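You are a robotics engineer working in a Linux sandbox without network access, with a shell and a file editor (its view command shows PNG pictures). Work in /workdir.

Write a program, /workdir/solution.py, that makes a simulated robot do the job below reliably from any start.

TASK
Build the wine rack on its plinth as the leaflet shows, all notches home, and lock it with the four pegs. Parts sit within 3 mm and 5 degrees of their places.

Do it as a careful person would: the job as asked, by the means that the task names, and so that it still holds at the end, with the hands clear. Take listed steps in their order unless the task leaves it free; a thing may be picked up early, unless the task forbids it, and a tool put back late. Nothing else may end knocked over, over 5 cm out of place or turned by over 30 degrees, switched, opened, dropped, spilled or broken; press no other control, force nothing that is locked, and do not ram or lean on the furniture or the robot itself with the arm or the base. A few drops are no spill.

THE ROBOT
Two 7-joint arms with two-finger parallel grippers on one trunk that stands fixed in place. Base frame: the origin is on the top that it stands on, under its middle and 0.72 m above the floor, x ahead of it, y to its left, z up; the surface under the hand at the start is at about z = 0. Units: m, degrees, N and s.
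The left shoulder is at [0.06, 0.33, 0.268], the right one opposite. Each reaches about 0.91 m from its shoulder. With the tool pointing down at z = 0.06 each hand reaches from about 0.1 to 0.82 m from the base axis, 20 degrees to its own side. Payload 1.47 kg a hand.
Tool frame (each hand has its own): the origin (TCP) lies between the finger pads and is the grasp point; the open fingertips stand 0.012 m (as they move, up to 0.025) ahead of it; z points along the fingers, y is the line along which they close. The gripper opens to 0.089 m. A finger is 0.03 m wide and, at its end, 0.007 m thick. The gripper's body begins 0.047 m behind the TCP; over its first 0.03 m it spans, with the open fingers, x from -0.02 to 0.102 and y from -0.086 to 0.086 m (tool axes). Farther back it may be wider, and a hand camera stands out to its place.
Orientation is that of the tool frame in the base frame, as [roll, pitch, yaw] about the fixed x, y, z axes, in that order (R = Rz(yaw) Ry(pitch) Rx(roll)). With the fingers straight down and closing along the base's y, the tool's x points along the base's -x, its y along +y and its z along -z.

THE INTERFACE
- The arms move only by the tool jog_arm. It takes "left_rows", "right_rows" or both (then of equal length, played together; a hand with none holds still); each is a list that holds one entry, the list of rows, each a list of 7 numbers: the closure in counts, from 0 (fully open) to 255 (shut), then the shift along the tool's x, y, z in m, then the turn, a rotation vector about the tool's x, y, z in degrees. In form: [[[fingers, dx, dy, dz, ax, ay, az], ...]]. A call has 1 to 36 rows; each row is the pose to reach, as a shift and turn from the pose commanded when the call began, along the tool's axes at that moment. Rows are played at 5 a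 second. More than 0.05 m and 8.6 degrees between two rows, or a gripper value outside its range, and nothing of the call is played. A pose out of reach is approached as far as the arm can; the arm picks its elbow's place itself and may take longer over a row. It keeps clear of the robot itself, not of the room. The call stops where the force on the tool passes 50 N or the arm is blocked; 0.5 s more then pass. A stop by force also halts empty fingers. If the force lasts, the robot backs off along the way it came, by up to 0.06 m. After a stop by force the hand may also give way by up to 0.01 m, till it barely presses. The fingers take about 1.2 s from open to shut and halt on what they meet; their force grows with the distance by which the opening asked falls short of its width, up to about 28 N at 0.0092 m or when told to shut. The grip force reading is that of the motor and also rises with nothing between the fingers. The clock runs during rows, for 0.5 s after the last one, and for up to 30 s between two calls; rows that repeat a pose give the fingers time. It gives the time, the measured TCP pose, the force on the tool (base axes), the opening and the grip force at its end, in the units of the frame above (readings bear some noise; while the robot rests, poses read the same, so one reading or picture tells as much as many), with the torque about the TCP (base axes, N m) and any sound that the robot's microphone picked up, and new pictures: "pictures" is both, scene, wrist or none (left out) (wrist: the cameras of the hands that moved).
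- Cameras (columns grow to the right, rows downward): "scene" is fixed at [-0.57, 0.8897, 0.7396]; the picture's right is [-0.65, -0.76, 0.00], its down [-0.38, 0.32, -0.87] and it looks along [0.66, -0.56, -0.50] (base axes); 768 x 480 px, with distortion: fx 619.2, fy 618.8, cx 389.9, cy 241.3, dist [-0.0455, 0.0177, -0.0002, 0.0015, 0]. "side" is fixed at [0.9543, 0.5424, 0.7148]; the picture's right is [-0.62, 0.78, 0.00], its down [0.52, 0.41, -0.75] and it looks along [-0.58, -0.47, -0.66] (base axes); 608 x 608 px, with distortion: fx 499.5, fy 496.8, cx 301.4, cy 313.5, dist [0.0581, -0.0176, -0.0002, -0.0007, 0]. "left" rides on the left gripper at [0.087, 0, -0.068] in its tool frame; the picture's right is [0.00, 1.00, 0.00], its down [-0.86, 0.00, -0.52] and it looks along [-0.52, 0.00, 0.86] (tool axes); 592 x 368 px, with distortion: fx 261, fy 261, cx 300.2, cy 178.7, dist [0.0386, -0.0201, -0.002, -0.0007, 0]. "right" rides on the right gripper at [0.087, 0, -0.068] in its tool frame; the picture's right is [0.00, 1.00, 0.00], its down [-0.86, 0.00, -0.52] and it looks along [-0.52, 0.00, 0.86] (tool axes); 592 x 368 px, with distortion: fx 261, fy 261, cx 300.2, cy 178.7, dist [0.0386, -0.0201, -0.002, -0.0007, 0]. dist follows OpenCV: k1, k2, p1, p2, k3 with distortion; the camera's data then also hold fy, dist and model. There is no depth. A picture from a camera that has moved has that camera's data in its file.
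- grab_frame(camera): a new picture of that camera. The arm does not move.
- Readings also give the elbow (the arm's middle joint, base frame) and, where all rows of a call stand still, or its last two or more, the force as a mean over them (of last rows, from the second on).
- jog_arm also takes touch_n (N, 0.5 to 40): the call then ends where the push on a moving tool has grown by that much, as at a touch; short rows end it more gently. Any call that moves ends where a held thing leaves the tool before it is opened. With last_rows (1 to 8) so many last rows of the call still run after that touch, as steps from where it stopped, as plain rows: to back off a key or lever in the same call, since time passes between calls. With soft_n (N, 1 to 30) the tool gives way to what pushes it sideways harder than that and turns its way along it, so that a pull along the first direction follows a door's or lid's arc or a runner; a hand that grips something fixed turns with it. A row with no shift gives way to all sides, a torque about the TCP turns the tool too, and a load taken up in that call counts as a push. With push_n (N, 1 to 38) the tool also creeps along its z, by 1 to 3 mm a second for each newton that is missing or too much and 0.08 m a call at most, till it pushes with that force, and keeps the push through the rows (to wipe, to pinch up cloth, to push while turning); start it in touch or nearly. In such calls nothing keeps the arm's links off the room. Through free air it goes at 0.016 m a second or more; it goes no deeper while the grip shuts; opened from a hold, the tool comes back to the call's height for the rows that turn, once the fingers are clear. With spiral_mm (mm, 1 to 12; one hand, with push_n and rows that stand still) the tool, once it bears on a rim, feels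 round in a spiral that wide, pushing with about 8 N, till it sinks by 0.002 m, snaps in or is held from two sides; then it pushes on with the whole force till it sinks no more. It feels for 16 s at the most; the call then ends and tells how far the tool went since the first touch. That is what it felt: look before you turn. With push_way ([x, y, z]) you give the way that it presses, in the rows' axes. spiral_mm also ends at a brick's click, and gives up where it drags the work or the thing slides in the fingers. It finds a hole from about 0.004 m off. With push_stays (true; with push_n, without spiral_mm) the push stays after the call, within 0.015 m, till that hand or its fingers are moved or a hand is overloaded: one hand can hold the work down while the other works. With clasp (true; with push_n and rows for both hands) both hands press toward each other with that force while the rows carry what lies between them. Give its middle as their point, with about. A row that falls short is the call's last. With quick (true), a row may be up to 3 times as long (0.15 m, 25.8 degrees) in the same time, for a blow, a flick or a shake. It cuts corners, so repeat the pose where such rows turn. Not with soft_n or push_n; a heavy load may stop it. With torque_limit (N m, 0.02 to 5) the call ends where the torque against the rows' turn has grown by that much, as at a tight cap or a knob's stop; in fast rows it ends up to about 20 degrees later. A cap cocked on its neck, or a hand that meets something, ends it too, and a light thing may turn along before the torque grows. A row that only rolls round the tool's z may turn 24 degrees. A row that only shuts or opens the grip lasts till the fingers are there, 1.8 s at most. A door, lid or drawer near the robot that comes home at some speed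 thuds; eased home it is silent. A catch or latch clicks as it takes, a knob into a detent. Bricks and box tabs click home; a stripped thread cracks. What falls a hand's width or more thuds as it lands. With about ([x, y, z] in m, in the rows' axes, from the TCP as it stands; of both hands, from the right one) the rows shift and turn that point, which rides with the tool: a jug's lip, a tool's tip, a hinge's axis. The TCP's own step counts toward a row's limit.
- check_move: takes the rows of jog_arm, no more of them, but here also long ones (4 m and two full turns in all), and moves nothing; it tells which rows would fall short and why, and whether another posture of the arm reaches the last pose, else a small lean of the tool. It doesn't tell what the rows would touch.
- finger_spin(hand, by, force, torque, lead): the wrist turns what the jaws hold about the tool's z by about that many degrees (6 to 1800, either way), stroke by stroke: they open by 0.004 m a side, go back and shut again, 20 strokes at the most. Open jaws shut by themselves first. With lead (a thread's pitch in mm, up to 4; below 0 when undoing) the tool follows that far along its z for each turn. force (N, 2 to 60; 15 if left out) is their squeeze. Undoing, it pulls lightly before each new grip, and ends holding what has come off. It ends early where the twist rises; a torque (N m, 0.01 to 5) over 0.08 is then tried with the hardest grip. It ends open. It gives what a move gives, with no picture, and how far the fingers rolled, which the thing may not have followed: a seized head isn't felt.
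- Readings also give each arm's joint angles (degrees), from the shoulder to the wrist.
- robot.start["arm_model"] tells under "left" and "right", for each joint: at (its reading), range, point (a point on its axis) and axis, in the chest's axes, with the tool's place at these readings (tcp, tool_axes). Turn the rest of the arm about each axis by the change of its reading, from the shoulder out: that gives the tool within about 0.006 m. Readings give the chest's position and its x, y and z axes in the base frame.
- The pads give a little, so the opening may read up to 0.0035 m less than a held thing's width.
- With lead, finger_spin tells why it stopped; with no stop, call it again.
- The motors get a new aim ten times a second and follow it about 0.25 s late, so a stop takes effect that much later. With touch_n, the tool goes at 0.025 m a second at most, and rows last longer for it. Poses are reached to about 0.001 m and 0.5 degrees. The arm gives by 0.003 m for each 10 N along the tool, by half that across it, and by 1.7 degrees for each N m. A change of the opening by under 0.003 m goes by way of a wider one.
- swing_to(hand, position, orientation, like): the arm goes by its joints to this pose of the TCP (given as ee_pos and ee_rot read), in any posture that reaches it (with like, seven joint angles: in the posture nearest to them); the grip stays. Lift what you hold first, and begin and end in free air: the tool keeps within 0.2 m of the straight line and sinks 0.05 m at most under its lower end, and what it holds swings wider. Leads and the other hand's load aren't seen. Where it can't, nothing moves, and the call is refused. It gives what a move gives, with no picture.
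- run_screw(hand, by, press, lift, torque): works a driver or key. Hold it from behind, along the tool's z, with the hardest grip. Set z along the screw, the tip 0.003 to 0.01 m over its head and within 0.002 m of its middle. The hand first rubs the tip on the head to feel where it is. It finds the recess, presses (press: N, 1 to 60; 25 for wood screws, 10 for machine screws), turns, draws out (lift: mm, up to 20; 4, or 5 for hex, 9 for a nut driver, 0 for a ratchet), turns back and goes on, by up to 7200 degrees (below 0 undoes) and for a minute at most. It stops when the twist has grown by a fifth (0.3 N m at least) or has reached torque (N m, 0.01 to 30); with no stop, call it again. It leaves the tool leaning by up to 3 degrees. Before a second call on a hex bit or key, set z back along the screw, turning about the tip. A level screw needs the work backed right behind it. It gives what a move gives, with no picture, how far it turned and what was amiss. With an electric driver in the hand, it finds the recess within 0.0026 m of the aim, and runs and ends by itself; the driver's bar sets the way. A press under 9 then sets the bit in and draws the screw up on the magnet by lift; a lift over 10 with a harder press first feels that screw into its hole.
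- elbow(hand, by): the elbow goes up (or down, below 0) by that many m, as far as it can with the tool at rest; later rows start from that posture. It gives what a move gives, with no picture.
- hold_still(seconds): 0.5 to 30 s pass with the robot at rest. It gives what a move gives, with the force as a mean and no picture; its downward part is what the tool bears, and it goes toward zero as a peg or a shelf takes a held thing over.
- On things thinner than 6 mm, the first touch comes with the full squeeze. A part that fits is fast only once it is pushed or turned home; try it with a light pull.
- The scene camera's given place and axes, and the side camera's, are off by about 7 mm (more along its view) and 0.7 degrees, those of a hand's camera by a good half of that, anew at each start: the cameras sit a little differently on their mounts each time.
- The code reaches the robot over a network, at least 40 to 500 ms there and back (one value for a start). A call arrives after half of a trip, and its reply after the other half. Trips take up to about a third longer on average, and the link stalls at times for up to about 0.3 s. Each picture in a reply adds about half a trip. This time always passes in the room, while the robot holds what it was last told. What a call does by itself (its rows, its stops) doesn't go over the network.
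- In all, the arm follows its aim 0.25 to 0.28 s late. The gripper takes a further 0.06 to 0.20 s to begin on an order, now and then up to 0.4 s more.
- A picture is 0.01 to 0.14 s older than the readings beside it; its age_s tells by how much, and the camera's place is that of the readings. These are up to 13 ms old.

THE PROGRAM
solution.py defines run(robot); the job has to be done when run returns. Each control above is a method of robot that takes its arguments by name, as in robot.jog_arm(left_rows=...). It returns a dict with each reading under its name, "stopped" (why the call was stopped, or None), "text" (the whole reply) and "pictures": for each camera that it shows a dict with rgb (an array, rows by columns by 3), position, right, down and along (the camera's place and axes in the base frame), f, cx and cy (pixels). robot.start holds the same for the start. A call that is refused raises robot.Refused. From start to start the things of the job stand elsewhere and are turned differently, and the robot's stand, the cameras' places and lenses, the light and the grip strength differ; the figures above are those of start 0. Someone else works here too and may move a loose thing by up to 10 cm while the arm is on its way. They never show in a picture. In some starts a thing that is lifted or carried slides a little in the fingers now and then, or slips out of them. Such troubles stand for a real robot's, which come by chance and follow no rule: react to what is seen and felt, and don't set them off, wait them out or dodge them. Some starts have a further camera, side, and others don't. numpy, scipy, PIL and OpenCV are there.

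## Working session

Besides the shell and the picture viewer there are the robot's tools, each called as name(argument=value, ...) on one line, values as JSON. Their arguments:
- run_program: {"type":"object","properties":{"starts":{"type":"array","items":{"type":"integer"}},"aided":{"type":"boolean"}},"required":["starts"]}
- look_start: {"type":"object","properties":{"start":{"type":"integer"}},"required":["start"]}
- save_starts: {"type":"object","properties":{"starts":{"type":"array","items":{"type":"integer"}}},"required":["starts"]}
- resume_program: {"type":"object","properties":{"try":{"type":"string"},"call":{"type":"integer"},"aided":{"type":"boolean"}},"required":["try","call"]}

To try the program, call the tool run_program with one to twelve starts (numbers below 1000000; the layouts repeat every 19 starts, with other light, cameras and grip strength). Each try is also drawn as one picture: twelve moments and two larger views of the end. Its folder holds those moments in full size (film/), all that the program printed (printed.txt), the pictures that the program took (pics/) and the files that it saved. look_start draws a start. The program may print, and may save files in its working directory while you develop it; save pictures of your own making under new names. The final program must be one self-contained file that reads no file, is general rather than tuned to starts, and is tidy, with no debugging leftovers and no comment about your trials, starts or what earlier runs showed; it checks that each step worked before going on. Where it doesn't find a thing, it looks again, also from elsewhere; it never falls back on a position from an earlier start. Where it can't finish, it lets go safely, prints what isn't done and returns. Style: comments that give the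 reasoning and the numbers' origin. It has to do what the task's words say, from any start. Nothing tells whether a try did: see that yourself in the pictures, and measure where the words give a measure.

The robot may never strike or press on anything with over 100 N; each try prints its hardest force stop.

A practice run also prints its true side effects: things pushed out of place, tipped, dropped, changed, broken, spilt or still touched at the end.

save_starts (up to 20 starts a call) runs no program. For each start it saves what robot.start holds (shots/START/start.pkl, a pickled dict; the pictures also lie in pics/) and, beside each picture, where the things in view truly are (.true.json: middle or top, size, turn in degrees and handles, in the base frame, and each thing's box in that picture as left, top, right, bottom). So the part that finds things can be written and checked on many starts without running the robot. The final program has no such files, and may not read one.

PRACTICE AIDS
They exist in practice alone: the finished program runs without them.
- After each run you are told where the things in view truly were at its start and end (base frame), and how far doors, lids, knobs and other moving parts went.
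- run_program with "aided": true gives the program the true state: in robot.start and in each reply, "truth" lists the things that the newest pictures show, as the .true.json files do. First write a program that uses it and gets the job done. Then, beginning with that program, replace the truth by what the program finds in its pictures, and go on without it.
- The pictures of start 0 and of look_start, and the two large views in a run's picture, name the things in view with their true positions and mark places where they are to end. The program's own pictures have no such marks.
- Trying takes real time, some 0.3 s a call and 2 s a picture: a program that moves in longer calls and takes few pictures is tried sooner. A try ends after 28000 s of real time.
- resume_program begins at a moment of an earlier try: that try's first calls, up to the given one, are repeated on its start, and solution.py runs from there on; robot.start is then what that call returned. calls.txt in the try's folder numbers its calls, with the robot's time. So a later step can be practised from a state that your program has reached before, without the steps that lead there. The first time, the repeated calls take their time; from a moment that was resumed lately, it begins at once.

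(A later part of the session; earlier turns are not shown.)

```bash
cd /workdir && cat src/60_watch.py
```

```text
# ---------------------------------------------------------------- looking about

FLAT = play(15, 15, 0.2, 0.1, 0.1, 5)  # a thing that lies flat on the table
PROPPED = play(10, 10, 3, 1.5, 2.5, 4)  # a part, which may rest on a holder with one end
ROLLED = play(5, 5, 5, 15, 15, 1)  # a peg
ANYHOW = play(8, 8, 8, 8, 4, 4)  # a part that has fallen
SEATED = play(0.4, 0.4, 0.3, 0.4, 0.1, 0.2)  # a part in the rack, as far as the play in the notches allows
KIT = {LEAFLET: 1, PLINTH: 1, PANEL: 4, RAIL: 6, RUNNER: 2, BAR: 2, BLOCK: 1, **dict.fromkeys(HOLDERS, 1), PEG: 4}


def freedom(shape):
    return ROLLED if shape is PEG else PROPPED if shape in LAYERS else FLAT


def resting(body):
    """Weights for seeing once more a thing whose height and lean are known."""
    return about(play(10, 10, 0.5, 0.5, 0.5, 5), pose(rotation=body.pose[:3, :3]))


def out_of_bounds(*boxes):
    """A body that no picture shows, to keep the arms off places where unknown things may be."""
    return Body(Shape("unseen", None, [], boxes), np.eye(4))


class Watcher(Mover):
    """Takes pictures with the hands' cameras and keeps the list of bodies true to them."""

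    def __init__(self, robot):
        super().__init__(robot)
        self.cameras = {h: Camera() for h in HANDS}
        self.views = []  # those taken since a thing was last moved
        self.bench = None

    def all(self, shape):
        return [body for body in self.bodies if body.shape is shape]

    @property
    def plinth(self):
        return next(body for body in self.bodies + self.lost if body.shape is PLINTH)

    def look(self, hand):
        picture = self.robot.grab_frame(camera=hand)["pictures"][hand]
        behind_wrist = (self.arm_balls[hand][1] < 4).sum()
        centres, radii, _ = self.balls(other(hand), self.joints(other(hand)))
        balls = np.vstack([self.fixed[hand], np.c_[centres[0], radii], self.balls_now(hand)[:behind_wrist]])
        view = View(picture, self.cameras[hand], self.tool(hand), self.gap(hand), balls)
        self.views.append(view)
        for holder, load in self.held.items():
            if load:
                load[0].pose = (view.tool if holder == hand else self.tool(holder)) @ load[1]
        return view

    def visible(self):
        return [body for body in self.bodies if body.shape in KIT]

    def best_fit(self, body, starts, views, weights, reach):
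        """Fits a body from several poses, till one fit is plainly right, and leaves it at the best."""
        best = None
        for start in starts:
            body.pose = start
            match = fit({body: (start, weights)}, views, self.visible(), reach)[body]
            merit = match.share + 0.3 * match.weakest - 8 / (match.count + 1)  # a few marks find edges anywhere
            if best is None or merit > best[0]:
                best = merit, match, body.pose
            if match.share > 0.66 and match.weakest > 0.55 and match.count > 50:
                break
        _, match, body.pose = best
        return match

    def measure(self, body, views, weights, reach=6, guesses=()):
        """Fits a body to fresh views, from where it should be and from any other guesses at its pose.

        If they don't show it near one of these, it is left as it was."""
        before = body.pose
        match = self.best_fit(body, [before, *guesses], views, weights, reach)
        self.note("  measure", body.shape.name, *match, inverse(before) @ body.pose)
        seen = match.share > 0.42 and match.weakest > 0.25 and match.count >= 15  # a good fit has 0.6 and 0.45
        if not seen:
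            body.pose = before
        return seen

    def viewpoints(self, hand, points, sights, skip):
        """Postures with a free sight on some points, whose middle then lies 10 degrees over the picture's, clear of
        the fingers. A sight is the heading and the tilt of the view, a turn of the picture, and a distance."""
        mount, middle = self.cameras[hand].mount, np.mean(points, 0)
        lean = math.degrees(math.asin(-mount[0, 2])) - 10
        for heading, tilt, roll, distance in sights:
            slant = turn(Z, heading) @ turn(Y, -tilt) @ turn(Z, roll)
            tool = slant @ DOWN @ turn(Y, lean)
            eye = middle + distance * slant[:3, 2]
            tool[:3, 3] = eye - tool[:3, :3] @ mount[:3, 3]
            q = self.arms[hand].posture(tool)
            if q is None or abs(q[4]) > 100 or self.clearance(hand, q, load=self.held[hand])[0] < 0.025:
                continue
            lines = np.linspace(eye, points, 16)[:-2].reshape(-1, 3)
            gaps = [body.distance(lines).min() for body in self.bodies if body.shape.colour and body not in skip]
            if min(*gaps, between_balls(lines[None], np.zeros(len(lines)), self.fixed[hand])[0]) > 0.008:
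                yield q, eye

    def look_at(self, point, distance, roll=0, tilts=(0, 20, 35, 50), hands=None, skip=(), headings=None):
        """A view of a point from about that far, by the nearer hand if it can; None if there is no way."""
        for hand in hands or sorted(HANDS, key=lambda h: np.linalg.norm(point - self.arms[h].shoulder)):
            outward = math.degrees(math.atan2(*(point - self.arms[hand].shoulder)[1::-1]))
            bearings = np.subtract(headings, outward) if headings else (0, 50, -50, 100, -100)
            sights = [(outward + bearing, tilt, roll + more - bearing, distance) for tilt in tilts
                      for bearing in (bearings if tilt else (0,)) for more in (0, 40, -40, 80, -80, 180)]
            for q, eye in itertools.islice(self.viewpoints(hand, point[None], sights, skip), 3):
                with contextlib.suppress(Trouble):
                    self.go(hand, q, sight=np.c_[np.linspace(eye, point, 5)[:4], np.linspace(0.05, 0.4 * distance, 4)])
                    return self.look(hand)
        return None

    def lookouts(self, hand, points, normal, postures):
        """Postures from which the other hand can watch some points along a normal while this one goes through some
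        postures. A hand's own camera looks along what it holds and can't tell a slide from a tilt; from the side,
        both show."""
        watcher, heading = other(hand), math.degrees(math.atan2(normal[1], normal[0]))
        centres, radii, on_arm = self.balls(hand, postures, load=self.held[hand])
        swept = np.c_[centres.reshape(-1, 3), np.tile(radii, len(centres))]
        arm = np.c_[centres[0], radii][:on_arm]
        options = itertools.product((0, 22, -22, 40, -40, 55, -55), (62, 50, 74, 38), (0, 90, -90, 180), (0.27, 0.35, 0.46, 0.6))
        options = sorted(options, key=lambda o: (o[0] / 35) ** 2 + ((o[1] - 62) / 22) ** 2 + abs(o[2]) / 400 + o[3] / 0.1)
        sights = [(heading + side + o[0], *o[1:]) for o in options for side in (0, 180)]
        for q, eye in self.viewpoints(watcher, points, sights, [self.held[hand][0]] + [b for b in self.bodies if b.base]):
            lines = np.linspace(eye, points, 12).reshape(1, -1, 3)
            if between_balls(*self.balls(watcher, q)[:2], swept)[0] > 0.04:
                if between_balls(lines, np.zeros(lines.shape[1]), arm)[0] > 0.01:
                    yield q

    # ---- the first survey

    def find_room(self):
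        """Finds the bench, and with it the wall. Till then the hands only rise, draw in and turn where they are."""
        for hand in HANDS:
            self.slide(hand, max(0.32 - self.tool(hand)[2, 3], 0.005) * Z, gap=OPEN, pace=0.04)  # the leaflet is 0.265 m tall
            out = (self.tool(hand)[:3, 3] - self.arms[hand].shoulder) * (1, 1, 0)
            inward = -unit(out) * max(np.linalg.norm(out) - 0.48, 0)  # farther out, not every turn can be reached
            self.slide(hand, inward + (0.42 - self.tool(hand)[2, 3]) * Z, pace=0.04)
            self.look(hand)
        for lean in (0, -25):  # the second round looks farther out
            for hand in HANDS:
                centre, arm = self.tool(hand)[:3, 3], self.arms[hand]
                postures = [arm.posture(flat(*centre, yaw) @ DOWN @ turn(Y, lean), self.joints(hand)) for yaw in (180, 90, -90, 0)]
                postures = sorted((q for q in postures if q is not None), key=lambda q: q[6] * -np.sign(self.joints(hand)[6]))
                for q in postures:
                    if self.clearance(hand, self.steps(self.joints(hand), q), idle=True).min() > 0.01:
                        self._swing(hand, self.joints(hand), q)
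                        self.look(hand)
            for camera in self.cameras.values():
                camera.learn_table([view for view in self.views if view.camera is camera])
            where = find_bench(self.views)
            if where is not None:
                self.bench = Body(BENCH, where)
                fit({self.bench: (where, FLAT)}, self.views, [], 12)
                self.bodies.append(self.bench)
                return
        raise Trouble("the bench was not found")

    def scan(self, number):
        """Pictures of the whole bench from about 0.42 m; each round takes them from other places and sides."""
        step = (0, 0.08, -0.08)[number % 3]
        spots = [apply(self.bench.pose, (x + step, y * (-1) ** i + step / 2, 0))
                 for i, x in enumerate((-0.46, -0.16, 0.14, 0.44)) for y in (-0.19, 0.13)]
        for i, spot in enumerate(spots):
            self.look_at(spot, 0.44, (60, -60, 150)[(i + number) % (3 if number else 2)])

    def adopt(self, shape, views, frame, half):
        """Adds the things of a kind that are still missing, as far as the views show them within a rectangle."""
        known = [b for b in self.lying_about() if shape is PEG or b.shape not in HOLDERS]
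        lost = [b for b in self.lost if b.shape is shape]
        if shape is PEG:
            found = peg_candidates(views, frame, half, known)
        elif shape in LAYERS and lost:
            found = self.find_tumbled(shape, views, frame, half)
        else:
            found = upright_candidates(shape, views, frame, half, known, KIT[shape] + 2)
        if shape is HOLDERS[2] and self.all(PANEL):  # the panels hide most of their holder, so it is sought under them
            middle = np.mean([panel.middle for panel in self.all(PANEL)], 0)
            found.append((flat(*middle[:2], 0, yaw_of(self.all(PANEL)[0].pose) + 90), 0.3))
        # Real things score 0.45 or more and 0.6 of their marks find an edge; holders are dark and mostly covered.
        least_score, least_share = (0.2, 0.35) if shape in HOLDERS + (LEAFLET,) else (0.35, 0.58 if shape is PEG else 0.45)
        for where, score in sorted(found, key=lambda c: -c[1]):
            if len(self.all(shape)) >= KIT[shape] or score < least_score:
                break
            body = Body(shape, where)
            if self.overlaps(body):
                continue
            first = shape is PLINTH and not any(camera.known for camera in self.cameras.values())
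            share, count, _ = fit({body: (where, freedom(shape))}, views, known, 5 if shape in LAYERS else 9, first)[body]
            self.note("found", body, score, share, count)
            if share > least_share and count >= 30 and not self.overlaps(body):
                if lost:  # it stays the same body, with what is built on it and what is known of it
                    found_again = min(lost, key=lambda b: np.linalg.norm(b.middle - body.middle))
                    found_again.pose, body = body.pose, found_again
                    lost.remove(body)
                    self.lost.remove(body)
                self.bodies.append(body)

    def find_tumbled(self, shape, views, frame, half):
        """A list of the best pose for one more part of a kind and its score, if its edges bear that out."""
        found = tumbled_candidates(shape, views, frame, half, self.visible() + [self.bench], self.random)
        starts = [where for where, score in found if score > 0.1]
        if not starts:
            return []
        body = Body(shape, starts[0])
        match = self.best_fit(body, starts, views, ANYHOW, 9)
        self.note("tumbled", shape.name, len(starts), found[0][1], *match, body.pose)
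        if match.share < 0.55 or match.weakest < 0.4 or match.count < 80:  # wrong ones get a share of 0.5
            return []
        poses = body.pose, body.pose @ shift(z=shape.high[2]) @ turn(X, 180)
        if shape is PANEL:  # it has no top or bottom
            return [(max(poses, key=lambda where: where[2, 2]), match.share)]
        # Most edges fit either way up. Of the telling ones, 0.65 find an edge the right way up and 0.3 the wrong.
        probes = [Body(shape.telling, where) for where in poses]
        shares = [fit({probe: (probe.pose, SEATED)}, views, self.visible(), 3)[probe].share for probe in probes]
        self.note("  way up", shares)
        return [(poses[np.argmax(shares)], match.share)] * int(max(shares) > 0.5)

    def note(self, *what):
        pass

    def overlaps(self, body):
        """Whether the core of a body lies inside one that it could be mistaken for."""
        core = apply(body.pose, body.shape.balls[:, :3] if body.shape in LAYERS + (PEG,) else body.shape.boxes.mean(2))
        return any(b.distance(core).min() < (0 if b.shape is PEG else -0.002) for b in self.lying_about()
                   if b is not body and (b.shape.colour == "grey") == (body.shape.colour == "grey"))

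    def lying_about(self):
        """The things on the bench that are in neither hand."""
        held = [load[0] for load in self.held.values() if load]
        return [b for b in self.visible() if b not in held and b.base not in self.lost]

    def settle(self, views):
        """Fits all things and both cameras' mounts together."""
        seen = [b for b in self.bodies if b.shape.colour]
        priors = {b: (flat(*b.pose[:2, 3], 0, yaw_of(b.pose)) if freedom(b.shape) is FLAT else b.pose, freedom(b.shape)) for b in seen}
        return fit(priors, views, seen, 5, cameras=True)

    def survey(self):
        """Finds every thing of the job. Till then the arms keep above the tallest there could be."""
        unseen = out_of_bounds((0.215, 2, -2, 2, -1, 0.275), (-2, 2, -2, 2, -1, 0.12))
        self.bodies.append(unseen)
        self.find_room()
        for number in range(3):
            self.scan(number)
            for shape, count in KIT.items():
                if len(self.all(shape)) < count:
                    self.adopt(shape, self.views, self.bench.pose, (0.65, 0.39))
                    if shape in (PLINTH, BLOCK) and self.all(PLINTH):
                        self.settle(self.views)
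            missing = [shape.name for shape, count in KIT.items() if len(self.all(shape)) < count and shape.colour != "grey"]
            if not missing:
                break
        if not self.all(LEAFLET) or not self.all(PLINTH):
            raise Trouble("not found: " + ", ".join(missing))
        self.bodies.remove(unseen)
        # The mounts' turn and shift can only be told apart with near pictures too, taken from opposite sides.
        for hand in HANDS:
            ends = [apply(self.plinth.pose, (s * 0.12, 0, PLINTH_TOP)) for s in (-1, 1)]
            end = min(ends, key=lambda point: np.linalg.norm(point - self.arms[hand].shoulder))
            for roll, tilts in ((80, (0, 20, 35, 50)), (-100, (0, 20, 35, 50)), (180, (35, 50))):
                self.look_at(end, 0.21, roll, tilts, [hand])
        self.settle(self.views)
        for camera in self.cameras.values():
            camera.known = True

    # ---- things that are not where they were

    def review(self):
        """Fits the loose things to the latest views, and gives up as lost those that should show there and don't."""
        for body in self.lying_about():
            if body.base is None and body.shape in LAYERS + (PLINTH, PEG):
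                before = body.pose
                share, count, weakest = fit({body: (before, resting(body))}, self.views, self.visible(), 4)[body]
                self.note("  review", body, share, count, weakest, inverse(before) @ body.pose)
                if count < 60:
                    body.pose = before
                elif share < 0.4 or weakest < 0.2:
                    body.pose = before
                    self.lose(body)

    def look_around(self, point):
        """Takes views of a place from above and from four sides, as far as the arms reach."""
        self.look_at(point, 0.38, skip=self.visible())
        for heading in (0, 90, 180, 270):
            self.look_at(point, 0.36, 0, (38, 25), skip=self.visible(), headings=[heading + a for a in (0, 25, -25)])

    def take_stock(self):
        """Finds what is lost in the latest views, and what else they show to have moved. Returns what was found."""
        found = []
        for number in range(6):
            missing = list(self.lost)
            for shape in {body.shape: None for body in missing}:
                self.adopt(shape, self.views, self.bench.pose, (0.65, 0.39))
            found += [body for body in missing if body not in self.lost]
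            if number and self.lost == missing:
                break
            self.review()
        return found

    def search(self):
        """Looks for the lost things: around where they were last known, then all over the bench, and closely where
        they turn up. Meanwhile the arms keep above a standing panel's height."""
        for hand in HANDS:
            self.withdraw(hand)
            if not self.held[hand] and self.clearance(hand, self.joints(hand), OPEN, idle=True)[0] > 0.005:
                self.step(hand, gap=OPEN)  # out of the picture's middle
        unseen = out_of_bounds((-2, 2, -2, 2, -1, 0.11))
        self.bodies.append(unseen)
        self.views, found, visited, scans = [], [], [], 0
        try:
            while len(visited) < 5:
                places = [body.middle * (1, 1, 0) + 0.03 * Z for body in self.lost + found]
                places = [place for place in places if all(np.linalg.norm(place - seen) > 0.14 for seen in visited)]
                if places:
                    visited.append(places[0])
                    self.look_around(places[0])
                elif self.lost and scans < 3:
                    self.scan(scans)
                    scans += 1
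                else:
                    break
                found += self.take_stock()
        finally:
            self.bodies.remove(unseen)
        if self.lost:
            raise Trouble("not found again: " + ", ".join(body.shape.name for body in self.lost))
```

```bash
cd /workdir && cat src/70_plan.py
```

```text
# ---------------------------------------------------------------- how to take a thing and where to put it

# `before` and `after` are the tool's pose in the thing's frame before and after the fingers have shut: a thing that
# is gripped askew turns into line with the pads. `gap` is the opening to come with, `width` that on the thing.
Grip = collections.namedtuple("Grip", "cost before after gap width")
Pick = collections.namedtuple("Pick", "hand body grip approach back lift rise")
Put = collections.namedtuple("Put", "target postures gap")

PAD = 0.015  # half a finger's width
# How high over a part's lower side the fingertips stay: over the table, and for a runner over its 7 mm groove.
TIP_HEIGHT = {RAIL: 0.005, RUNNER: 0.010, BAR: 0.007, PANEL: 0.073}


def top_at(shape, x):
    return shape.boxes[abs(shape.boxes[:, 0].mean(1) - x) <= np.ptp(shape.boxes[:, 0], axis=1) / 2, 2, 1].max()


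@functools.lru_cache(None)
def board_grips(shape, raised):
    """Grips from above on a standing part, the best first.

    Pitch, along the part, lengthens the reach for nothing. Roll does so too, but tips the part toward the hand,
    for which there is little room between the lugs of a holder (`raised`)."""
    places = {0: 0, 0.0445: 1.5, 0.0891: 3, 0.125: 7} if shape is RAIL else {0: 0, 0.016: 0.7, 0.032: 2, 0.048: 6}
    rolls = (0,) if shape is PANEL else (0, 6, 12) if raised else (0, 10, 18, 26, 34)
    grips = []
    for x, roll, pitch, flip, gap in itertools.product(
            {s * x for x in places for s in (-1, 1)}, {s * r for r in rolls for s in (-1, 1)},
            (0, 12, 24, 36, 48, -12, -24, -36), (0, 180), (0.030, 0.023, 0.019)):
        top, opening = top_at(shape, x), gap + 0.02 * abs(sind(roll))
        tips = max(TIP_HEIGHT[shape], top - 0.033, 0.003 + (opening / 2 + 0.007) * abs(sind(roll))) + PAD * abs(sind(pitch))
        if top - tips < 0.011:
            continue
        pivot = flat(x, 0, (top + tips) / 2, flip)
        hold = shift(z=(tips - top) / 2) @ DOWN @ turn(Y, pitch) @ shift(z=-tip_ahead(THICK))
        cost = places[abs(x)] + (abs(pitch) / 18) ** 1.5 + (pitch < 0) + abs(roll) / 3 + ((0.030 - gap) / 0.006) ** 2
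        grips.append(Grip(cost + 0.15 / (top - tips) * 0.2, pivot @ turn(X, roll) @ hold, pivot @ hold, opening, THICK))
    return sorted(grips, key=lambda grip: grip.cost)


@functools.lru_cache(None)
def odd_grips(shape):
    """Grips for when the usual ones find no room: on a part that leans or lies, or beside the partition."""
    half, height, grips = shape.high[0], shape.high[2], []
    lug = half - (RAIL_SPAN if shape is RAIL else SIDE_SPAN) - NOTCH_WIDTH / 2

    def add(cost, point, inward, closing, width, spare, depth, pitches, aside=0.0, rolls=(0,)):
        """The fingers come `inward` at a point of the surface, till their lowest corner is at `depth`."""
        frame = pose(point, np.c_[np.cross(closing, inward), closing, inward]) @ shift(z=depth / 2)
        for pitch, roll, flip in itertools.product(pitches, rolls, (0, 180)):
            hold = shift(aside, 0, depth / 2 - PAD * abs(sind(pitch))) @ turn(Y, pitch) @ flat(0, 0, -tip_ahead(width), flip)
            grips.append(Grip(cost + abs(pitch) / 12 + abs(roll) / 4 + 0.05 / depth, frame @ turn(X, roll) @ hold, frame @ hold,
                              width + spare + 0.014 * abs(sind(roll)), width))

    for end, face in itertools.product((-1, 1), repeat=2):
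        edge, inward = height * (face > 0), -face * Z
        for x in end * np.array((0, 0.0445, 0.0891, 0.132, 0.164) if shape is RAIL else (0, 0.022, 0.044, 0.078))[int(end < 0):]:
            top, lever = top_at(shape, x), 60 * abs(x)
            for depth, spare in itertools.product((0.026, 0.016, 0.009), (0.014, 0.006)):  # across the thickness
                add(12 + lever + 0.03 / spare, (x, 0, top * (face > 0)), inward, Y, THICK, spare, depth, (0, 20, -20, 40, -40))
            if shape is not PANEL and abs(x) < half - 0.035:  # across the height; a pad's edges meet a scallop 3 mm up
                top += 0.003 * (top < height)
                for spare in (0.016, 0.008):
                    add(18 + abs(lever - 3) + 0.03 / spare, (x, face * THICK / 2, top / 2), -face * Y, Z, top, spare, 0.011,
                        (0, 15, -15, 30, -30), rolls=(0, 15, -15))
        for depth in (0.026, 0.012):  # across the thickness, from an end
            add(24, (end * half, 0, height / 2 + face * max(height / 2 - 0.02, 0)), -end * X, Y, THICK, 0.01, depth, (0, 30, -30))
        if shape.distance(np.array([end * (half - lug - 0.005), 0, edge]) + 0.005 * inward) > 0:
            # A finger goes into a notch, and the two pinch the lug between that and the part's end.
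            x = end * (half - lug / 2)
            for aside, pitch in itertools.product((0, 0.011, -0.011), (0, 15, -15, 30, -30)):
                add(26 + 200 * abs(aside), (x, 0, edge), inward, X, lug, 0.0055, 0.0088 + 0.006 * abs(sind(pitch)), [pitch], aside)
            for side, pitch in itertools.product((-1, 1), (0, 18, -10)):
                add(28, (x, side * THICK / 2, edge), -side * Y, face * side * -X, lug, 0.0055, 0.0105, [pitch],
                    0.0062 + 0.01 * max(sind(pitch), 0))
    return grips


def peg_grips(peg):
    """Grips across a peg's head, the best first.

    The lowest corner of the pads goes up to 6.5 mm below the head's middle, which is 8.5 mm over the table, and the
    head into the middle of the pads' width at that height. For the sake of reach or room the pads may close askew,
    on the head's two rims. That is firm enough to carry the peg to a better place."""
    axis, head = peg.pose[:3, 2], apply(peg.pose, 0.006 * Z)
    lying, heading, to_peg = axis[2] < 0.6, math.degrees(math.atan2(axis[1], axis[0])), inverse(peg.pose)
    grips = []
    for yaw, roll in itertools.product(range(0, 360, 12), (0, 7, -7, 13, -13) if lying else (0, 12, -12, 24, -24)):
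        frame = flat(*head, heading + yaw) @ turn(X, roll) @ DOWN
        skew = abs(math.degrees(math.asin(frame[:3, 1] @ axis)))
        if skew > (50 if lying else 6):
            continue
        for pitch, gap in itertools.product((0, 12, 24, 36, 48, -12, -24), (0.034, 0.027)):
            deepest = min(0.0065, 0.007 - lying * (gap / 2 + 0.007) * abs(sind(roll)))
            for depth in (deepest, deepest - 0.0025):
                if depth > 0.002:
                    inward = min(depth / math.tan(2 * math.radians(max(abs(pitch), 1))), PAD)
                    side = np.sign(pitch)
                    tool = frame @ shift(-side * inward, 0, depth) @ turn(Y, pitch) @ shift(side * PAD, 0, -tip_ahead(0.018))
                    cost = (abs(pitch) / 15) ** 1.5 + abs(roll) / 7 + (skew > 6) * (9 + skew / 6) + 2 * (gap < 0.03)
                    grips.append(Grip(cost + 0.02 / depth - 3, to_peg @ tool, to_peg @ tool, gap, 2 * PEG_RADIUS))
    return sorted(grips, key=lambda grip: grip.cost)


def firm(shape, hold):
    """Whether a hold (the tool's pose in the thing's frame) will do for building in, and not just for carrying."""
    if shape is PEG:
        return abs(hold[2, 1]) < sind(8)
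    # From farther out, the arm's half degree moves a rail's far notch by over 2 mm. A lug bears only the lightest part.
    return from_above(shape, hold) and abs(hold[0, 3]) < 0.11 and (shape is RUNNER or abs(hold[1, 1]) > 0.7)


def from_above(shape, hold):
    """Whether the hand is over a thing when that is put down as it should rest."""
    return (laid(shape, stance(shape), inverse(hold)) @ hold)[2, 2] < -0.55


def tumbled(body):
    """Whether a part does something other than stand on the table or in a holder."""
    return body.shape in LAYERS and (body.pose[2, 2] < cosd(6) or body.pose[2, 3] > 0.014)


# `slot` is a part's pose in the plinth's frame. It first meets its seat `entry` above that and is let go at `release`.
Place = collections.namedtuple("Place", "number layer shape slot entry release")


def rack_places():
    """All places in the leaflet's order. Each joint takes up the depth of two notches."""
    places, z = [], GROOVE_FLOOR
    for layer, shape in enumerate(LAYERS):
        slots = [flat(0, s * SIDE_SPAN, z, 0) if shape is RAIL else flat(s * RAIL_SPAN, 0, z, 90) for s in (-1, 1)]
        places += [(layer, shape, slot, 2 * NOTCH_DEPTH if layer else PLINTH_TOP - z, 0.0) for slot in slots]
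        z += shape.high[2] - 2 * NOTCH_DEPTH
    # A peg is let go 16 mm short of home, when it is through the bar and the pads are still clear of that.
    places += [(len(LAYERS), PEG, slot @ shift(s * SIDE_SPAN, 0, BAR.high[2]), PEG_SHAFT, 0.016) for slot in slots for s in (-1, 1)]
    return [Place(number, *place) for number, place in enumerate(places)]


PLACES = rack_places()
HOVER = 0.028  # over the first touch: the room kept on the way, and a little more


def stance(shape):
    """How a thing rests on the table: a part stands, a peg lies on the rim of its head and on its tip."""
    return shift(z=0.0089) @ turn(Y, 82.5) if shape is PEG else np.eye(4)


class Planner(Watcher):
    """Finds grips and postures for taking a thing and putting it somewhere."""

    def __init__(self, robot):
        super().__init__(robot)
        self.caught = {}  # parts that held on when lifted, and the end by which they did

    def snug(self, hand, tools, gap, near=None, skip=()):
        """Postures for tool poses close to things, or None if the arm doesn't reach or the hand doesn't fit.

        All balls are grown by about a quarter, which leaves 1 mm at the pads and 14 mm at the arm."""
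        balls, arm = hand_balls(gap), self.arms[hand]
        wrists = apply_all(tools, -arm.length * Z[None])[:, 0]
        if np.linalg.norm(wrists - arm.shoulder, axis=1).max() > 0.72:  # 0.645 of arm and 0.076 of the wrist's crank
            return None
        centres, radii = apply_all(tools, balls[:, :3]), balls[:, 3] * 1.27
        if self.gaps(centres, radii, skip).min() < 0 or between_balls(centres, radii, self.barred).min() < 0:
            return None
        for first in sorted(arm.postures(tools[0]), key=lambda q: abs(q[4]) if near is None else abs(q - near).sum())[:2]:
            postures = self.line_postures(hand, tools, first)
            if postures is None or any(h == hand and abs(postures - q).max(1).min() < 12 for h, q in self.shunned):
                continue
            if self.clearance(hand, postures, gap, skip=skip, grow=1.27).min() >= 0:
                return postures
        return None

    def plan_pick(self, hand, body, grip):
        """Comes in along the fingers, and lifts till the thing is clear of its neighbours."""
        at, load = body.pose @ grip.before, (body, inverse(grip.after))
        if self.snug(hand, [at], grip.gap) is None:
            return None
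        for back in (0.075, 0.11, 0.15):
            approach = self.snug(hand, [at @ shift(z=-d) for d in np.linspace(0, back, round(back / 0.018) + 1)], grip.gap)
            if approach is None:
                return None
            if self.clearance(hand, approach[-1], grip.gap)[0] > 0.02:
                break
        else:
            return None
        outline = apply(body.pose, body.shape.balls[:, :3])
        tops = [apply(b.pose, box_corners(b.shape.boxes))[..., 2].max() for b in self.bodies
                if b is not body and b.base is None and b.shape in KIT and b.shape is not LEAFLET and b.distance(outline).min() < 0.05]
        height = max([0.02] + tops) + 0.035 - outline[:, 2].min()
        around = [body] + [b for b in self.all(BLOCK) if body.shape is PEG]  # a peg may stand in a hole of the block
        inward = unit((self.arms[hand].shoulder - at[:3, 3]) * (1, 1, 0))
        for rise in (height * Z, height * Z + 0.02 * inward, height * Z - 0.02 * inward, 0.6 * height * Z,
                     0.01 * Z - back * at[:3, 2]):
            tools = [shift(*(rise * share)) @ at for share in np.linspace(0, 1, 6)]
            lift = self.snug(hand, tools[1:], grip.width, approach[0], [body])
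            if lift is None:
                continue
            carried = self.gaps(apply_all([t @ load[1] for t in tools[1:]], body.shape.balls[:, :3]), body.shape.balls[:, 3], around)
            if carried.min() > -0.003 and self.clearance(hand, lift[-1], grip.width, load)[0] > 0.015:
                return Pick(hand, body, grip, approach[::-1], back, lift, rise)
        return None

    def plan_put(self, hand, load, target, above, near=None):
        """Comes straight down from `above`, opens and leaves along the fingers."""
        body, in_hand = load
        at, by_lug = target @ inverse(in_hand), body.shape is not PEG and abs(in_hand[1, 0]) > 0.7
        width = 0.018 if by_lug or body.shape is PEG else THICK
        down = self.snug(hand, [shift(z=z) @ at for z in (0, above / 2, above)], width, near, [body])
        if down is None or self.clearance(hand, down[-1], width, load)[0] < 0.008:
            return None
        for gap in (width + 0.006,) if by_lug else (width + 0.016, width + 0.008):
            away = self.snug(hand, [at @ shift(z=-d) for d in (0, 0.03, 0.06)], gap, down[0], [body])
            if away is not None:
                return Put(target, np.vstack([down[::-1], away]), gap)
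        return None

    def puts(self, hand, load, targets, above):
        """The puts at several places, or turns of one, those with the least contorted arm first."""
        options = [(self.arms[hand].posture(shift(z=above) @ target @ inverse(load[1])), target) for target in targets]
        options = sorted((option for option in options if option[0] is not None), key=lambda option: strain(option[0]))
        return filter(None, (self.plan_put(hand, load, target, above) for _, target in options))

    def best_put(self, hand, load, targets, above):
        return next(self.puts(hand, load, targets, above), None)

    def picks(self, bodies):
        """All ways to take one of some things, the best grips first."""
        options = []
        for body in bodies:
            grips = peg_grips(body) if body.shape is PEG else board_grips(body.shape, body.pose[2, 3] > 0.0045)
            if body.shape is RUNNER or tumbled(body):
                grips = [g for g in grips + odd_grips(body.shape) if body.pose[2, :3] @ g.before[:3, 2] < -0.3]
            if body in self.caught:  # pulled from anywhere else, it would only tilt and jam harder
                end = apply(inverse(body.pose), self.caught[body])[0]
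                grips = [grip._replace(cost=grip.cost + 200 * abs(grip.after[0, 3] - end)) for grip in grips]
            options += [(hand, body, grip) for hand in HANDS for grip in grips]
        return sorted(options, key=lambda option: option[2].cost)

    def plan_move(self, bodies, targets, above):
        """The easiest pick of one of the things with which one of the targets can be reached, or None."""
        puts, found, worst = {}, [], np.inf
        for hand, body, grip in self.picks([body for body in bodies if body not in self.caught]):
            if grip.cost > worst or len(found) > 7:
                break
            key = hand, grip.after.round(4).tobytes()
            pick = puts.get(key, True) and firm(body.shape, grip.after) and self.plan_pick(hand, body, grip)
            if pick and key not in puts:
                puts[key] = self.best_put(hand, (body, inverse(grip.after)), targets, above)
            if pick and puts[key]:
                found.append((grip.cost + strain(pick.approach[-1]) + strain(puts[key].postures[0]), pick))
                worst = min(worst, found[-1][0] - 0.5)
        return min(found, key=lambda item: item[0])[1] if found else None

    def spots(self, body, near):
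        """Free places on the table for a thing to wait, the handiest first. Each is a list of its turns there."""
        grid = apply(self.bench.pose, [(x, y, 0) for x in np.arange(-0.6, 0.61, 0.04) for y in np.arange(-0.32, 0.33, 0.04)])
        reach = np.array([np.linalg.norm((grid - arm.shoulder)[:, :2], axis=1) for arm in self.arms.values()])
        awkward = np.maximum(abs(reach - 0.46) - 0.14, 0)  # from 0.32 to 0.60 m a hand can take any turn
        merit = awkward.min(0) + 0.3 * awkward.max(0) + 0.05 * np.linalg.norm(grid - near, axis=1)
        from_rack = self.plinth.distance(grid + 0.01 * Z)
        merit += np.maximum(0.16 - from_rack, 0)  # the finished rack is as tall as the hand and wrist are long
        balls = body.shape.balls
        taken = []
        for point in grid[np.argsort(merit)]:
            if all(np.linalg.norm(point - other_point) > 0.06 for other_point in taken):
                turns = [flat(*point[:2], 0, yaw) @ stance(body.shape) for yaw in range(0, 360, 30)]
                centres = apply_all(turns, balls[:, :3])
                free = self.gaps(centres, balls[:, 3], (body, self.bench)) > 0.03
                free &= between_balls(centres, balls[:, 3], self.barred) > 0.05
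                free &= (abs(apply(inverse(self.bench.pose), centres)[..., :2]) < (0.61, 0.35)).all((1, 2))
                if free.any():
                    taken.append(point)
                    yield [where for where, ok in zip(turns, free) if ok]

    def plan_wait(self, body, holds, useful):
        """One of some holds (hand, pose in it), a pose on the table that passes the test `useful`, and the put there."""
        for turns in itertools.islice(self.spots(body, body.middle), 25):
            tests = 0
            for where in turns:
                for hand, in_hand in holds:
                    put = self.plan_put(hand, (body, in_hand), laid(body.shape, where, in_hand), 0.06)
                    if put and strain(put.postures[0]) < 2.5:
                        if useful(where):
                            return hand, in_hand, where, put
                        tests += 1
                        break
                if tests > 2:
                    break
        return None

    def plan_handover(self, hand, load):
        """Where in the air the other hand can take a part from this one by a usual grip, or None.

        Gives the postures with which this hand then backs off, the other's grip, and its postures on the way in."""
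        body, taker, hold = load[0], other(hand), inverse(load[1])
        giving, taking = hand_balls(0.04), hand_balls(0.03)
        giving, options = np.c_[apply(hold, giving[:, :3]), giving[:, 3]], []
        for grip in board_grips(body.shape, False):
            if grip.gap == 0.03 and firm(body.shape, grip.after):
                centres = apply_all([grip.after @ shift(z=-d) for d in (0, 0.04)], taking[:, :3])
                tips, rest = (between_balls(centres[:, part], taking[part, 3], giving).min() for part in (taking[:, 3] < 0.01, taking[:, 3] >= 0.01))
                if tips > 0.015 and rest > 0.035:
                    options.append((grip.cost - 100 * min(rest, 0.07), grip))
        # Low down and off the rack, so that nothing comes to harm should the part fall.
        points = np.array(list(itertools.product((0.3, 0.38, 0.46, 0.54), (0, 0.1, -0.1, 0.2, -0.2), (0.1, 0.17, 0.25, 0.33, 0.42))))
        points = points[(abs(apply(inverse(self.bench.pose), points)[:, :2]) < (0.55, 0.3)).all(1)]
        merit = points[:, 2] + 0.3 * abs(points[:, 1]) + np.maximum(0.15 - self.plinth.distance(points * (1, 1, 0)), 0)
        for point in points[np.argsort(merit)]:
            for _, grip in sorted(options, key=lambda option: option[0])[:6]:
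                tilts = [turn(X, tilt) for tilt in range(0, 360, 15)]
                tilt = min(tilts, key=lambda t: max((t @ hold)[2, 2], (t @ grip.after)[2, 2]))  # both hands point down
                for yaw in range(0, 360, 30):
                    where = flat(*point, yaw) @ tilt @ shift(*-(hold + grip.after)[:3, 3] / 2)
                    out = self.snug(hand, [where @ hold @ shift(z=-d) for d in (0, 0.045, 0.09)], 0.04, skip=[body])
                    if out is None or strain(out[0]) > 2 or self.clearance(hand, out[0], 0.04, load)[0] < 0.025:
                        continue
                    back = self.snug(taker, [where @ grip.after @ shift(z=-d) for d in (0, 0.045, 0.09)], grip.gap, skip=[body])
                    if back is None or strain(back[0]) > 2 or self.clearance(taker, back, grip.gap, skip=[body]).min() < 0.025:
                        continue
                    (mine, radii, on_arm), (theirs, _, _) = self.balls(hand, out, 0.04), self.balls(taker, back, 0.04)
                    pairs = ((mine, theirs[0]), (theirs, mine[0]))
                    if all(between_balls(a[:, :on_arm], radii[:on_arm], np.c_[b, radii]).min() > 0.05 for a, b in pairs):
                        return out, grip, back[::-1]
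        return None


def laid(shape, where, in_hand):
    """The pose in which a thing is let go to rest at `where`: 2 mm higher, or as much as keeps the pads off the table.

    A peg may be rolled at will, so the hand is made as upright as can be."""
    if shape is not PEG:
        return shift(z=0.002) @ where
    down, fingers = -where[2, :3], in_hand[2, :3]  # both in the peg's axes
    target = where @ turn(Z, math.degrees(math.atan2(down[1], down[0]) - math.atan2(fingers[1], fingers[0])))
    lowest = apply(target @ inverse(in_hand), box_corners(finger_boxes(0.034)[:2]))[..., 2].min()
    return shift(z=np.clip(0.003 - lowest, 0.002, 0.015)) @ target


def strain(q):
    """How awkward a posture is: elbow stretched or folded, forearm rolled, wrist straight, last joint near its end."""
    return max(45 - q[3], q[3] - 150, 0) / 10 + abs(q[4]) / 90 + max(35 - abs(q[5]), 0) / 15 + max(abs(q[6]) - 140, 0) / 20
```

```bash
cd /workdir && cat src/80_work.py
```

```text
# ---------------------------------------------------------------- taking and putting

IN_PADS = play(4, 0.3, 4, 0.4, 3, 0.4)  # in the tool's axes: a thing may slide and turn between the pads, no more
SHIFTED = play(1, 1, 0.4, 0.1, 0.1, 0.3)  # the plinth, which is loose
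HOME = 0.002  # a part counts as home within this; on a notch's edge it stands 10 mm higher


class Worker(Planner):
    """Takes things and puts them down or into the rack, checking each step."""

    def __init__(self, robot):
        super().__init__(robot)
        self.built = {}  # number of a place: the body in it

    def sagged(self, hand):
        """Poses to which a part in a hand may have slid down or swung between the pads."""
        if not self.held[hand] or self.held[hand][0].shape is PEG:
            return []
        body, pads = self.held[hand][0], self.tool(hand) @ shift(z=0.015)
        down = unit(-pads[2, :3] * (1, 0, 1))
        return [pads @ shift(*(down * way)) @ turn(Y, angle) @ inverse(pads) @ body.pose
                for angle in (0, 5, -5, 11, -11, 18, -18) for way in (0, 0.007, 0.014, 0.021, 0.028)][1:]

    def grasp(self, hand, body, grip, weights):
        """Comes in on a thing in stages, looking at it before each, and shuts the fingers on it."""
        self.views, giver = [], other(hand)
        for distances, options in (((0.05,), {"pace": 0.015}), ((0.018, 0), {"pace": 0.005, "touch_n": 5})):
            self.look(hand)
            if not self.measure(body, self.views, weights, 9, self.sagged(giver)):
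                raise Trouble("the %s is not where it was" % body)
            if self.held[giver]:
                self.held[giver] = body, inverse(self.tool(giver)) @ body.pose
            at = body.pose @ grip.before
            stopped = self.creep(hand, at, -at[:3, 2], distances, **options)
        self.note("  down", stopped, inverse(at) @ self.tool(hand), self.force(hand))
        if apart(at, self.tool(hand))[0] > 0.003:
            self.shunned.append((hand, self.joints(hand)))
            raise Trouble("the fingers did not get to the %s: %s" % (body, stopped))
        self.step(hand, gap=0, rest=1)
        miss = untwist(inverse(at) @ self.tool(hand))
        self.note("  shut", self.gap(hand), self.last[hand + "_grip_force"], twist(miss), self.force(hand))
        if abs(self.gap(hand) - grip.width) > 0.005:
            self.shunned.append((hand, self.joints(hand)))
            self.step(hand, gap=grip.gap, rest=1)
            raise Trouble("the fingers did not shut on the %s" % body)
        # The pads bring the thing into their middle plane; within that plane it stays where it was.
        self.held[hand], self.views = (body, inverse(grip.after @ twist(miss * (1, 0, 1, 0, 1, 0)))), []

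    def ready(self, hand, gap):
        """Gives an empty hand an opening, where there is room for that."""
        self.withdraw(hand)
        if abs(self.gap(hand) - gap) > 0.002:
            self.step(hand, gap=gap)

    def take(self, pick):
        hand, body, grip = pick[:3]
        self.note("take", hand, body, grip.cost, grip.before, grip.gap, body.pose)
        self.ready(hand, grip.gap)
        self.go(hand, pick.approach[0], then=[*pick.approach, *pick.lift])
        try:
            self.grasp(hand, body, grip, resting(body))
        except Trouble:
            if "out of reach" not in self.last["text"]:  # else the hand has only stopped short
                self.lose(body)
            raise
        self.lift(pick)

    def hand_over(self, hand, out, grip, approach):
        """Holds a part out, has the other hand take it, and backs off."""
        body, taker = self.held[hand][0], other(hand)
        self.note("hand over", hand, out[0], approach[0], grip.after)
        self.ready(taker, grip.gap)
        self.go(hand, out[0], then=out)
        self.go(taker, approach[0], yields=False)
        try:
            self.grasp(taker, body, grip, play(4, 4, 4, 4, 3, 3))
        except Trouble:
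            self.shunned.append((taker, approach[0]))
            self.line(taker, self.arms[taker].forward(approach[0])[0], pace=0.015)
            raise
        self.held[hand] = None
        self.step(hand, gap=self.gap(hand) + 0.008, rest=1)
        self.note("  given", self.force(hand), self.force(taker), self.torque(taker))
        self.step(hand, shift(z=-0.09), pace=0.015)

    def lift(self, pick):
        """Lifts by feel. No part weighs over 2 N, so more pull or a strong torque means that it is caught on something.

        It is then put back, to be pulled off from right over the catch. A notch that sits on a holder's lug takes 14 N."""
        hand, body, start = pick.hand, pick.body, self.tool(pick.hand)
        freeing = self.caught.pop(body, None) is not None
        for rise in (0.012 * unit(pick.rise), pick.rise):
            stopped = self.line(hand, shift(*rise) @ start, pace=0.005, touch_n=22 if freeing else 7)
            tipping = self.torque(hand) @ body.pose[:3, 1]
            self.note("  lift", stopped, self.gap(hand), self.force(hand), tipping)
            if not freeing and abs(tipping) > 0.35 or stopped not in (None, "out of reach"):
                break
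        else:
            return
        self.line(hand, start, pace=0.005, touch_n=25)
        self.release(hand, pick.grip.gap)
        self.lose(body)
        self.caught[body] = apply(body.pose, np.sign(tipping) * body.shape.high[0] * X)
        raise Trouble("the %s is caught on something" % body)

    def align(self, hand, place, slot, watched):
        """Measures the held thing and its seat in the same pictures, so that the cameras' errors drop out."""
        body, in_hand = self.held[hand]
        views = [self.look(other(hand))] if watched else []
        views.append(self.look(hand))
        if not self.measure(self.plinth, views, SHIFTED):
            self.lose(self.plinth)
            raise Trouble("the rack is not where it was")
        if watched or body.shape is not PEG:  # a peg's own hand sees too little of it
            weights = about(IN_PADS, in_hand)
            self.measure(body, views[:1], weights, 12, self.sagged(hand))
            if not self.measure(body, views, weights, 5) and body.shape is not PEG:  # the fingers may hide most of a peg
                raise Trouble("the %s is not seen in the hand" % body.shape.name)
            self.held[hand] = body, inverse(views[-1].tool) @ body.pose
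            self.note("  in hand", in_hand, self.held[hand][1])
        return self.seat(place, slot, views)

    def seat(self, place, slot, views):
        """Where a thing has to go: the plinth's groove, the notches of the two parts under it, or a bar's hole."""
        seat = self.plinth.pose @ slot
        offsets = []
        for number in [p.number for p in PLACES if p.layer == place.layer - 1]:
            part = self.built[number]
            planned = part.pose
            span = RAIL_SPAN if part.shape is RAIL else SIDE_SPAN
            notch = min(((s * span, 0, part.shape.high[2]) for s in (-1, 1)), key=lambda n: np.linalg.norm(apply(planned, n) - seat[:3, 3]))
            if place.shape is not PEG or np.linalg.norm(apply(planned, notch) - seat[:3, 3]) < 0.03:
                self.measure(part, views, SEATED, 4)
                offsets.append([apply(inverse(seat) @ where, notch) for where in (planned, part.pose)])
                part.pose = planned
        if not offsets:
            return seat
        planned, found = np.moveaxis(offsets, 1, 0)
        yaw = math.degrees(np.ptp(planned[:, 0]) and np.diff(found[:, 1])[0] / np.diff(planned[:, 0])[0])
        return seat @ flat(*(found - planned).mean(0), yaw)

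    def release(self, hand, gap, leave=True):
        body, in_hand = self.held[hand]
        body.pose, self.held[hand], self.views = self.tool(hand) @ in_hand, None, []
        self.step(hand, gap=gap, rest=1)
        if leave:
            self.step(hand, shift(z=-0.06), pace=0.015)

    def height(self, hand, seat):
        return (self.tool(hand) @ self.held[hand][1])[2, 3] - seat[2, 3]

    def log(self, tag, hand, seat, *more):
        self.note("  " + tag, inverse(seat) @ self.tool(hand) @ self.held[hand][1], self.force(hand), self.torque(hand), *more)

    def sink(self, hand, seat):
        """Lowers what the hand holds till it bears on something. Returns whether it is then home."""
        way = self.tool(hand)[:3, :3].T @ Z * -(self.height(hand, seat) + 0.005)
        stopped = self.step(hand, pose(way), pace=0.002, touch_n=7)
        self.log("sink", hand, seat, bool(stopped))
        return self.height(hand, seat) < HOME

    def wiggle(self, hand, seat, radius):
        """Pushes down lightly and moves the thing about in a small loop, till the notches' lead-ins take it."""
        to_tool = inverse(self.tool(hand))
        centre = shift(z=self.height(hand, seat)) @ seat @ inverse(self.held[hand][1])
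        loop = [shift(radius * cosd(a), radius * sind(a)) for a in range(0, 361, 45)] + [np.eye(4)] * 3
        stopped = self.jog(hand, [untwist(to_tool @ move @ centre) for move in loop], push_n=4, push_way=(-to_tool[:3, 2]).tolist())
        self.log("wiggle", hand, seat, stopped)

    def insert(self, hand, place, seat):
        """Lowers what the hand holds onto its seat and feels about there. Returns whether it went home.

        A peg's tip finds its hole from 1.5 mm off. Dragged over the bar it would stick and swing the peg between
        the pads, so it is lifted from try to try, first to the two sides toward which it can swing."""
        at, over = seat @ inverse(self.held[hand][1]), place.entry - place.release
        self.creep(hand, at, Z, over + np.array([0.014, 0.007, 0.002]), pace=0.006)
        self.log("creep", hand, seat)
        for attempt, angle in enumerate((90, 270, 30, 210, 150, 330)[:6 if place.shape is PEG else 2]):
            if self.sink(hand, seat):
                return True
            if place.shape is PEG and self.height(hand, seat) > over - 0.003:
                aside = apply(turn(Z, angle), 0.0022 * unit(at[:3, 1] * (1, 1, 0)))
                self.creep(hand, shift(*aside) @ at, Z, over + np.array([0.005, 0.002]), pace=0.006)
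            else:
                self.wiggle(hand, seat, 0.0018 if attempt else 0.001)
        return self.sink(hand, seat)

    def watching(self, hand, place, put):
        """Up to four postures from which the other hand can watch a put: a part's two ends, or a peg's shaft."""
        body, in_hand = self.held[hand]
        end = 0 if body.shape is PEG else body.shape.high[0] - 0.02
        points = apply(put.target, [(x, 0, place.entry + 0.02 if end else -0.01) for x in (-end, end)])
        return itertools.islice(self.lookouts(hand, points, (put.target @ inverse(in_hand))[:3, 1], put.postures), 4)

    def stand_by(self, hand, place, put):
        """Takes the other hand to where it watches a put. Returns whether it got there."""
        for q in self.watching(hand, place, put):
            with contextlib.suppress(Trouble):
                self.go(other(hand), q, yields=False)
                return True
        return False

    def fit_in(self, hand, place, put):
        body = self.held[hand][0]
        slot = inverse(self.plinth.pose) @ put.target
        self.note("fit", hand, place.shape.name, slot, put.postures[0])
        self.go(hand, put.postures[0], then=put.postures)
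        watched = self.stand_by(hand, place, put)
        self.note("  watched", watched, self.joints(other(hand)))
        for _ in range(3):
            seat = self.align(hand, place, slot, watched)
            if self.insert(hand, place, seat):
                break
            self.slide(hand, (place.entry - place.release + HOVER - self.height(hand, seat)) * Z, pace=0.008)
        else:
            self.shunned.append((hand, put.postures[0]))
            raise Trouble("the %s does not go in" % body.shape.name)
        self.release(hand, put.gap, leave=body.shape is not PEG)
        body.base, body.on_base = self.plinth, shift(z=-place.release) @ slot
        self.built[place.number] = body
        if body.shape is not PEG or not self.press(hand, body):
            views = [self.look(h) for h in HANDS if watched or h == hand]
            self.measure(self.plinth, views, SHIFTED)
            self.check(place.number, views)

    def press(self, hand, peg):
        """Pushes a peg home with the lower edge of the shut fingers, 3 mm past the middle of its head.

        They aim 6 mm too deep, which gives 5 to 10 N. Returns whether the head stopped them at the right height."""
        tool = self.tool(hand)
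        edge = np.array([-math.copysign(PAD, tool[2, 0]), 0, tip_ahead(0)])
        over = apply(peg.pose, PEG_HEAD * Z) + 0.003 * tool[:3, 2] * (1, 1, 0)
        at = pose(over - tool[:3, :3] @ edge, tool[:3, :3])
        clear = at[2, 3] - tool[2, 3] + 0.022  # over the head, should it have stayed where it was let go
        self.slide(hand, clear * Z, pace=0.01)
        self.line(hand, shift(z=0.022) @ at, gap=0, pace=0.002, rest=2)
        self.line(hand, shift(z=-0.006) @ at, pace=0.002, touch_n=10)
        self.note("  press", inverse(at) @ self.tool(hand), (self.tool(hand) - at)[2, 3], self.force(hand))
        home = abs(self.tool(hand)[2, 3] - at[2, 3]) < HOME + 0.0005
        self.slide(hand, 0.02 * Z, pace=0.01)
        self.step(hand, shift(z=-0.05), gap=0.03, pace=0.015)
        return home

    def check(self, number, views):
        """Makes sure that a built part is home at both ends. If it isn't, it counts as loose again."""
        body = self.built[number]
        planned = body.pose
        seen = self.measure(body, views, play(2, 2, 8, 2, 3, 1), 12)
        ends = apply(inverse(planned) @ body.pose, np.outer((-1, 1), body.shape.high * X))
        if seen and abs(ends[:, 2]).max() < HOME + 0.0005:
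            body.pose = planned
            return
        body.base, body.pose = None, body.pose
        del self.built[number]
        if not seen:
            self.lose(body)
        raise Trouble("the %s is not home" % body)

    def set_down(self, hand, where, put):
        """Lowers what the hand holds to rest at `where`, by feel, and looks at how it came to rest."""
        body = self.held[hand][0]
        self.note("set down", hand, body.shape.name, put.target)
        self.go(hand, put.postures[0], then=put.postures)
        at = put.target @ inverse(self.held[hand][1])
        stopped = self.creep(hand, at, Z, (0.02, -0.002), pace=0.004, touch_n=3)
        self.log("down", hand, put.target, stopped)
        self.release(hand, put.gap)
        body.pose = where
        if not self.measure(body, [self.look(hand)], resting(body), 12):
            self.lose(body)
            raise Trouble("the %s is not where it was put" % body)
```

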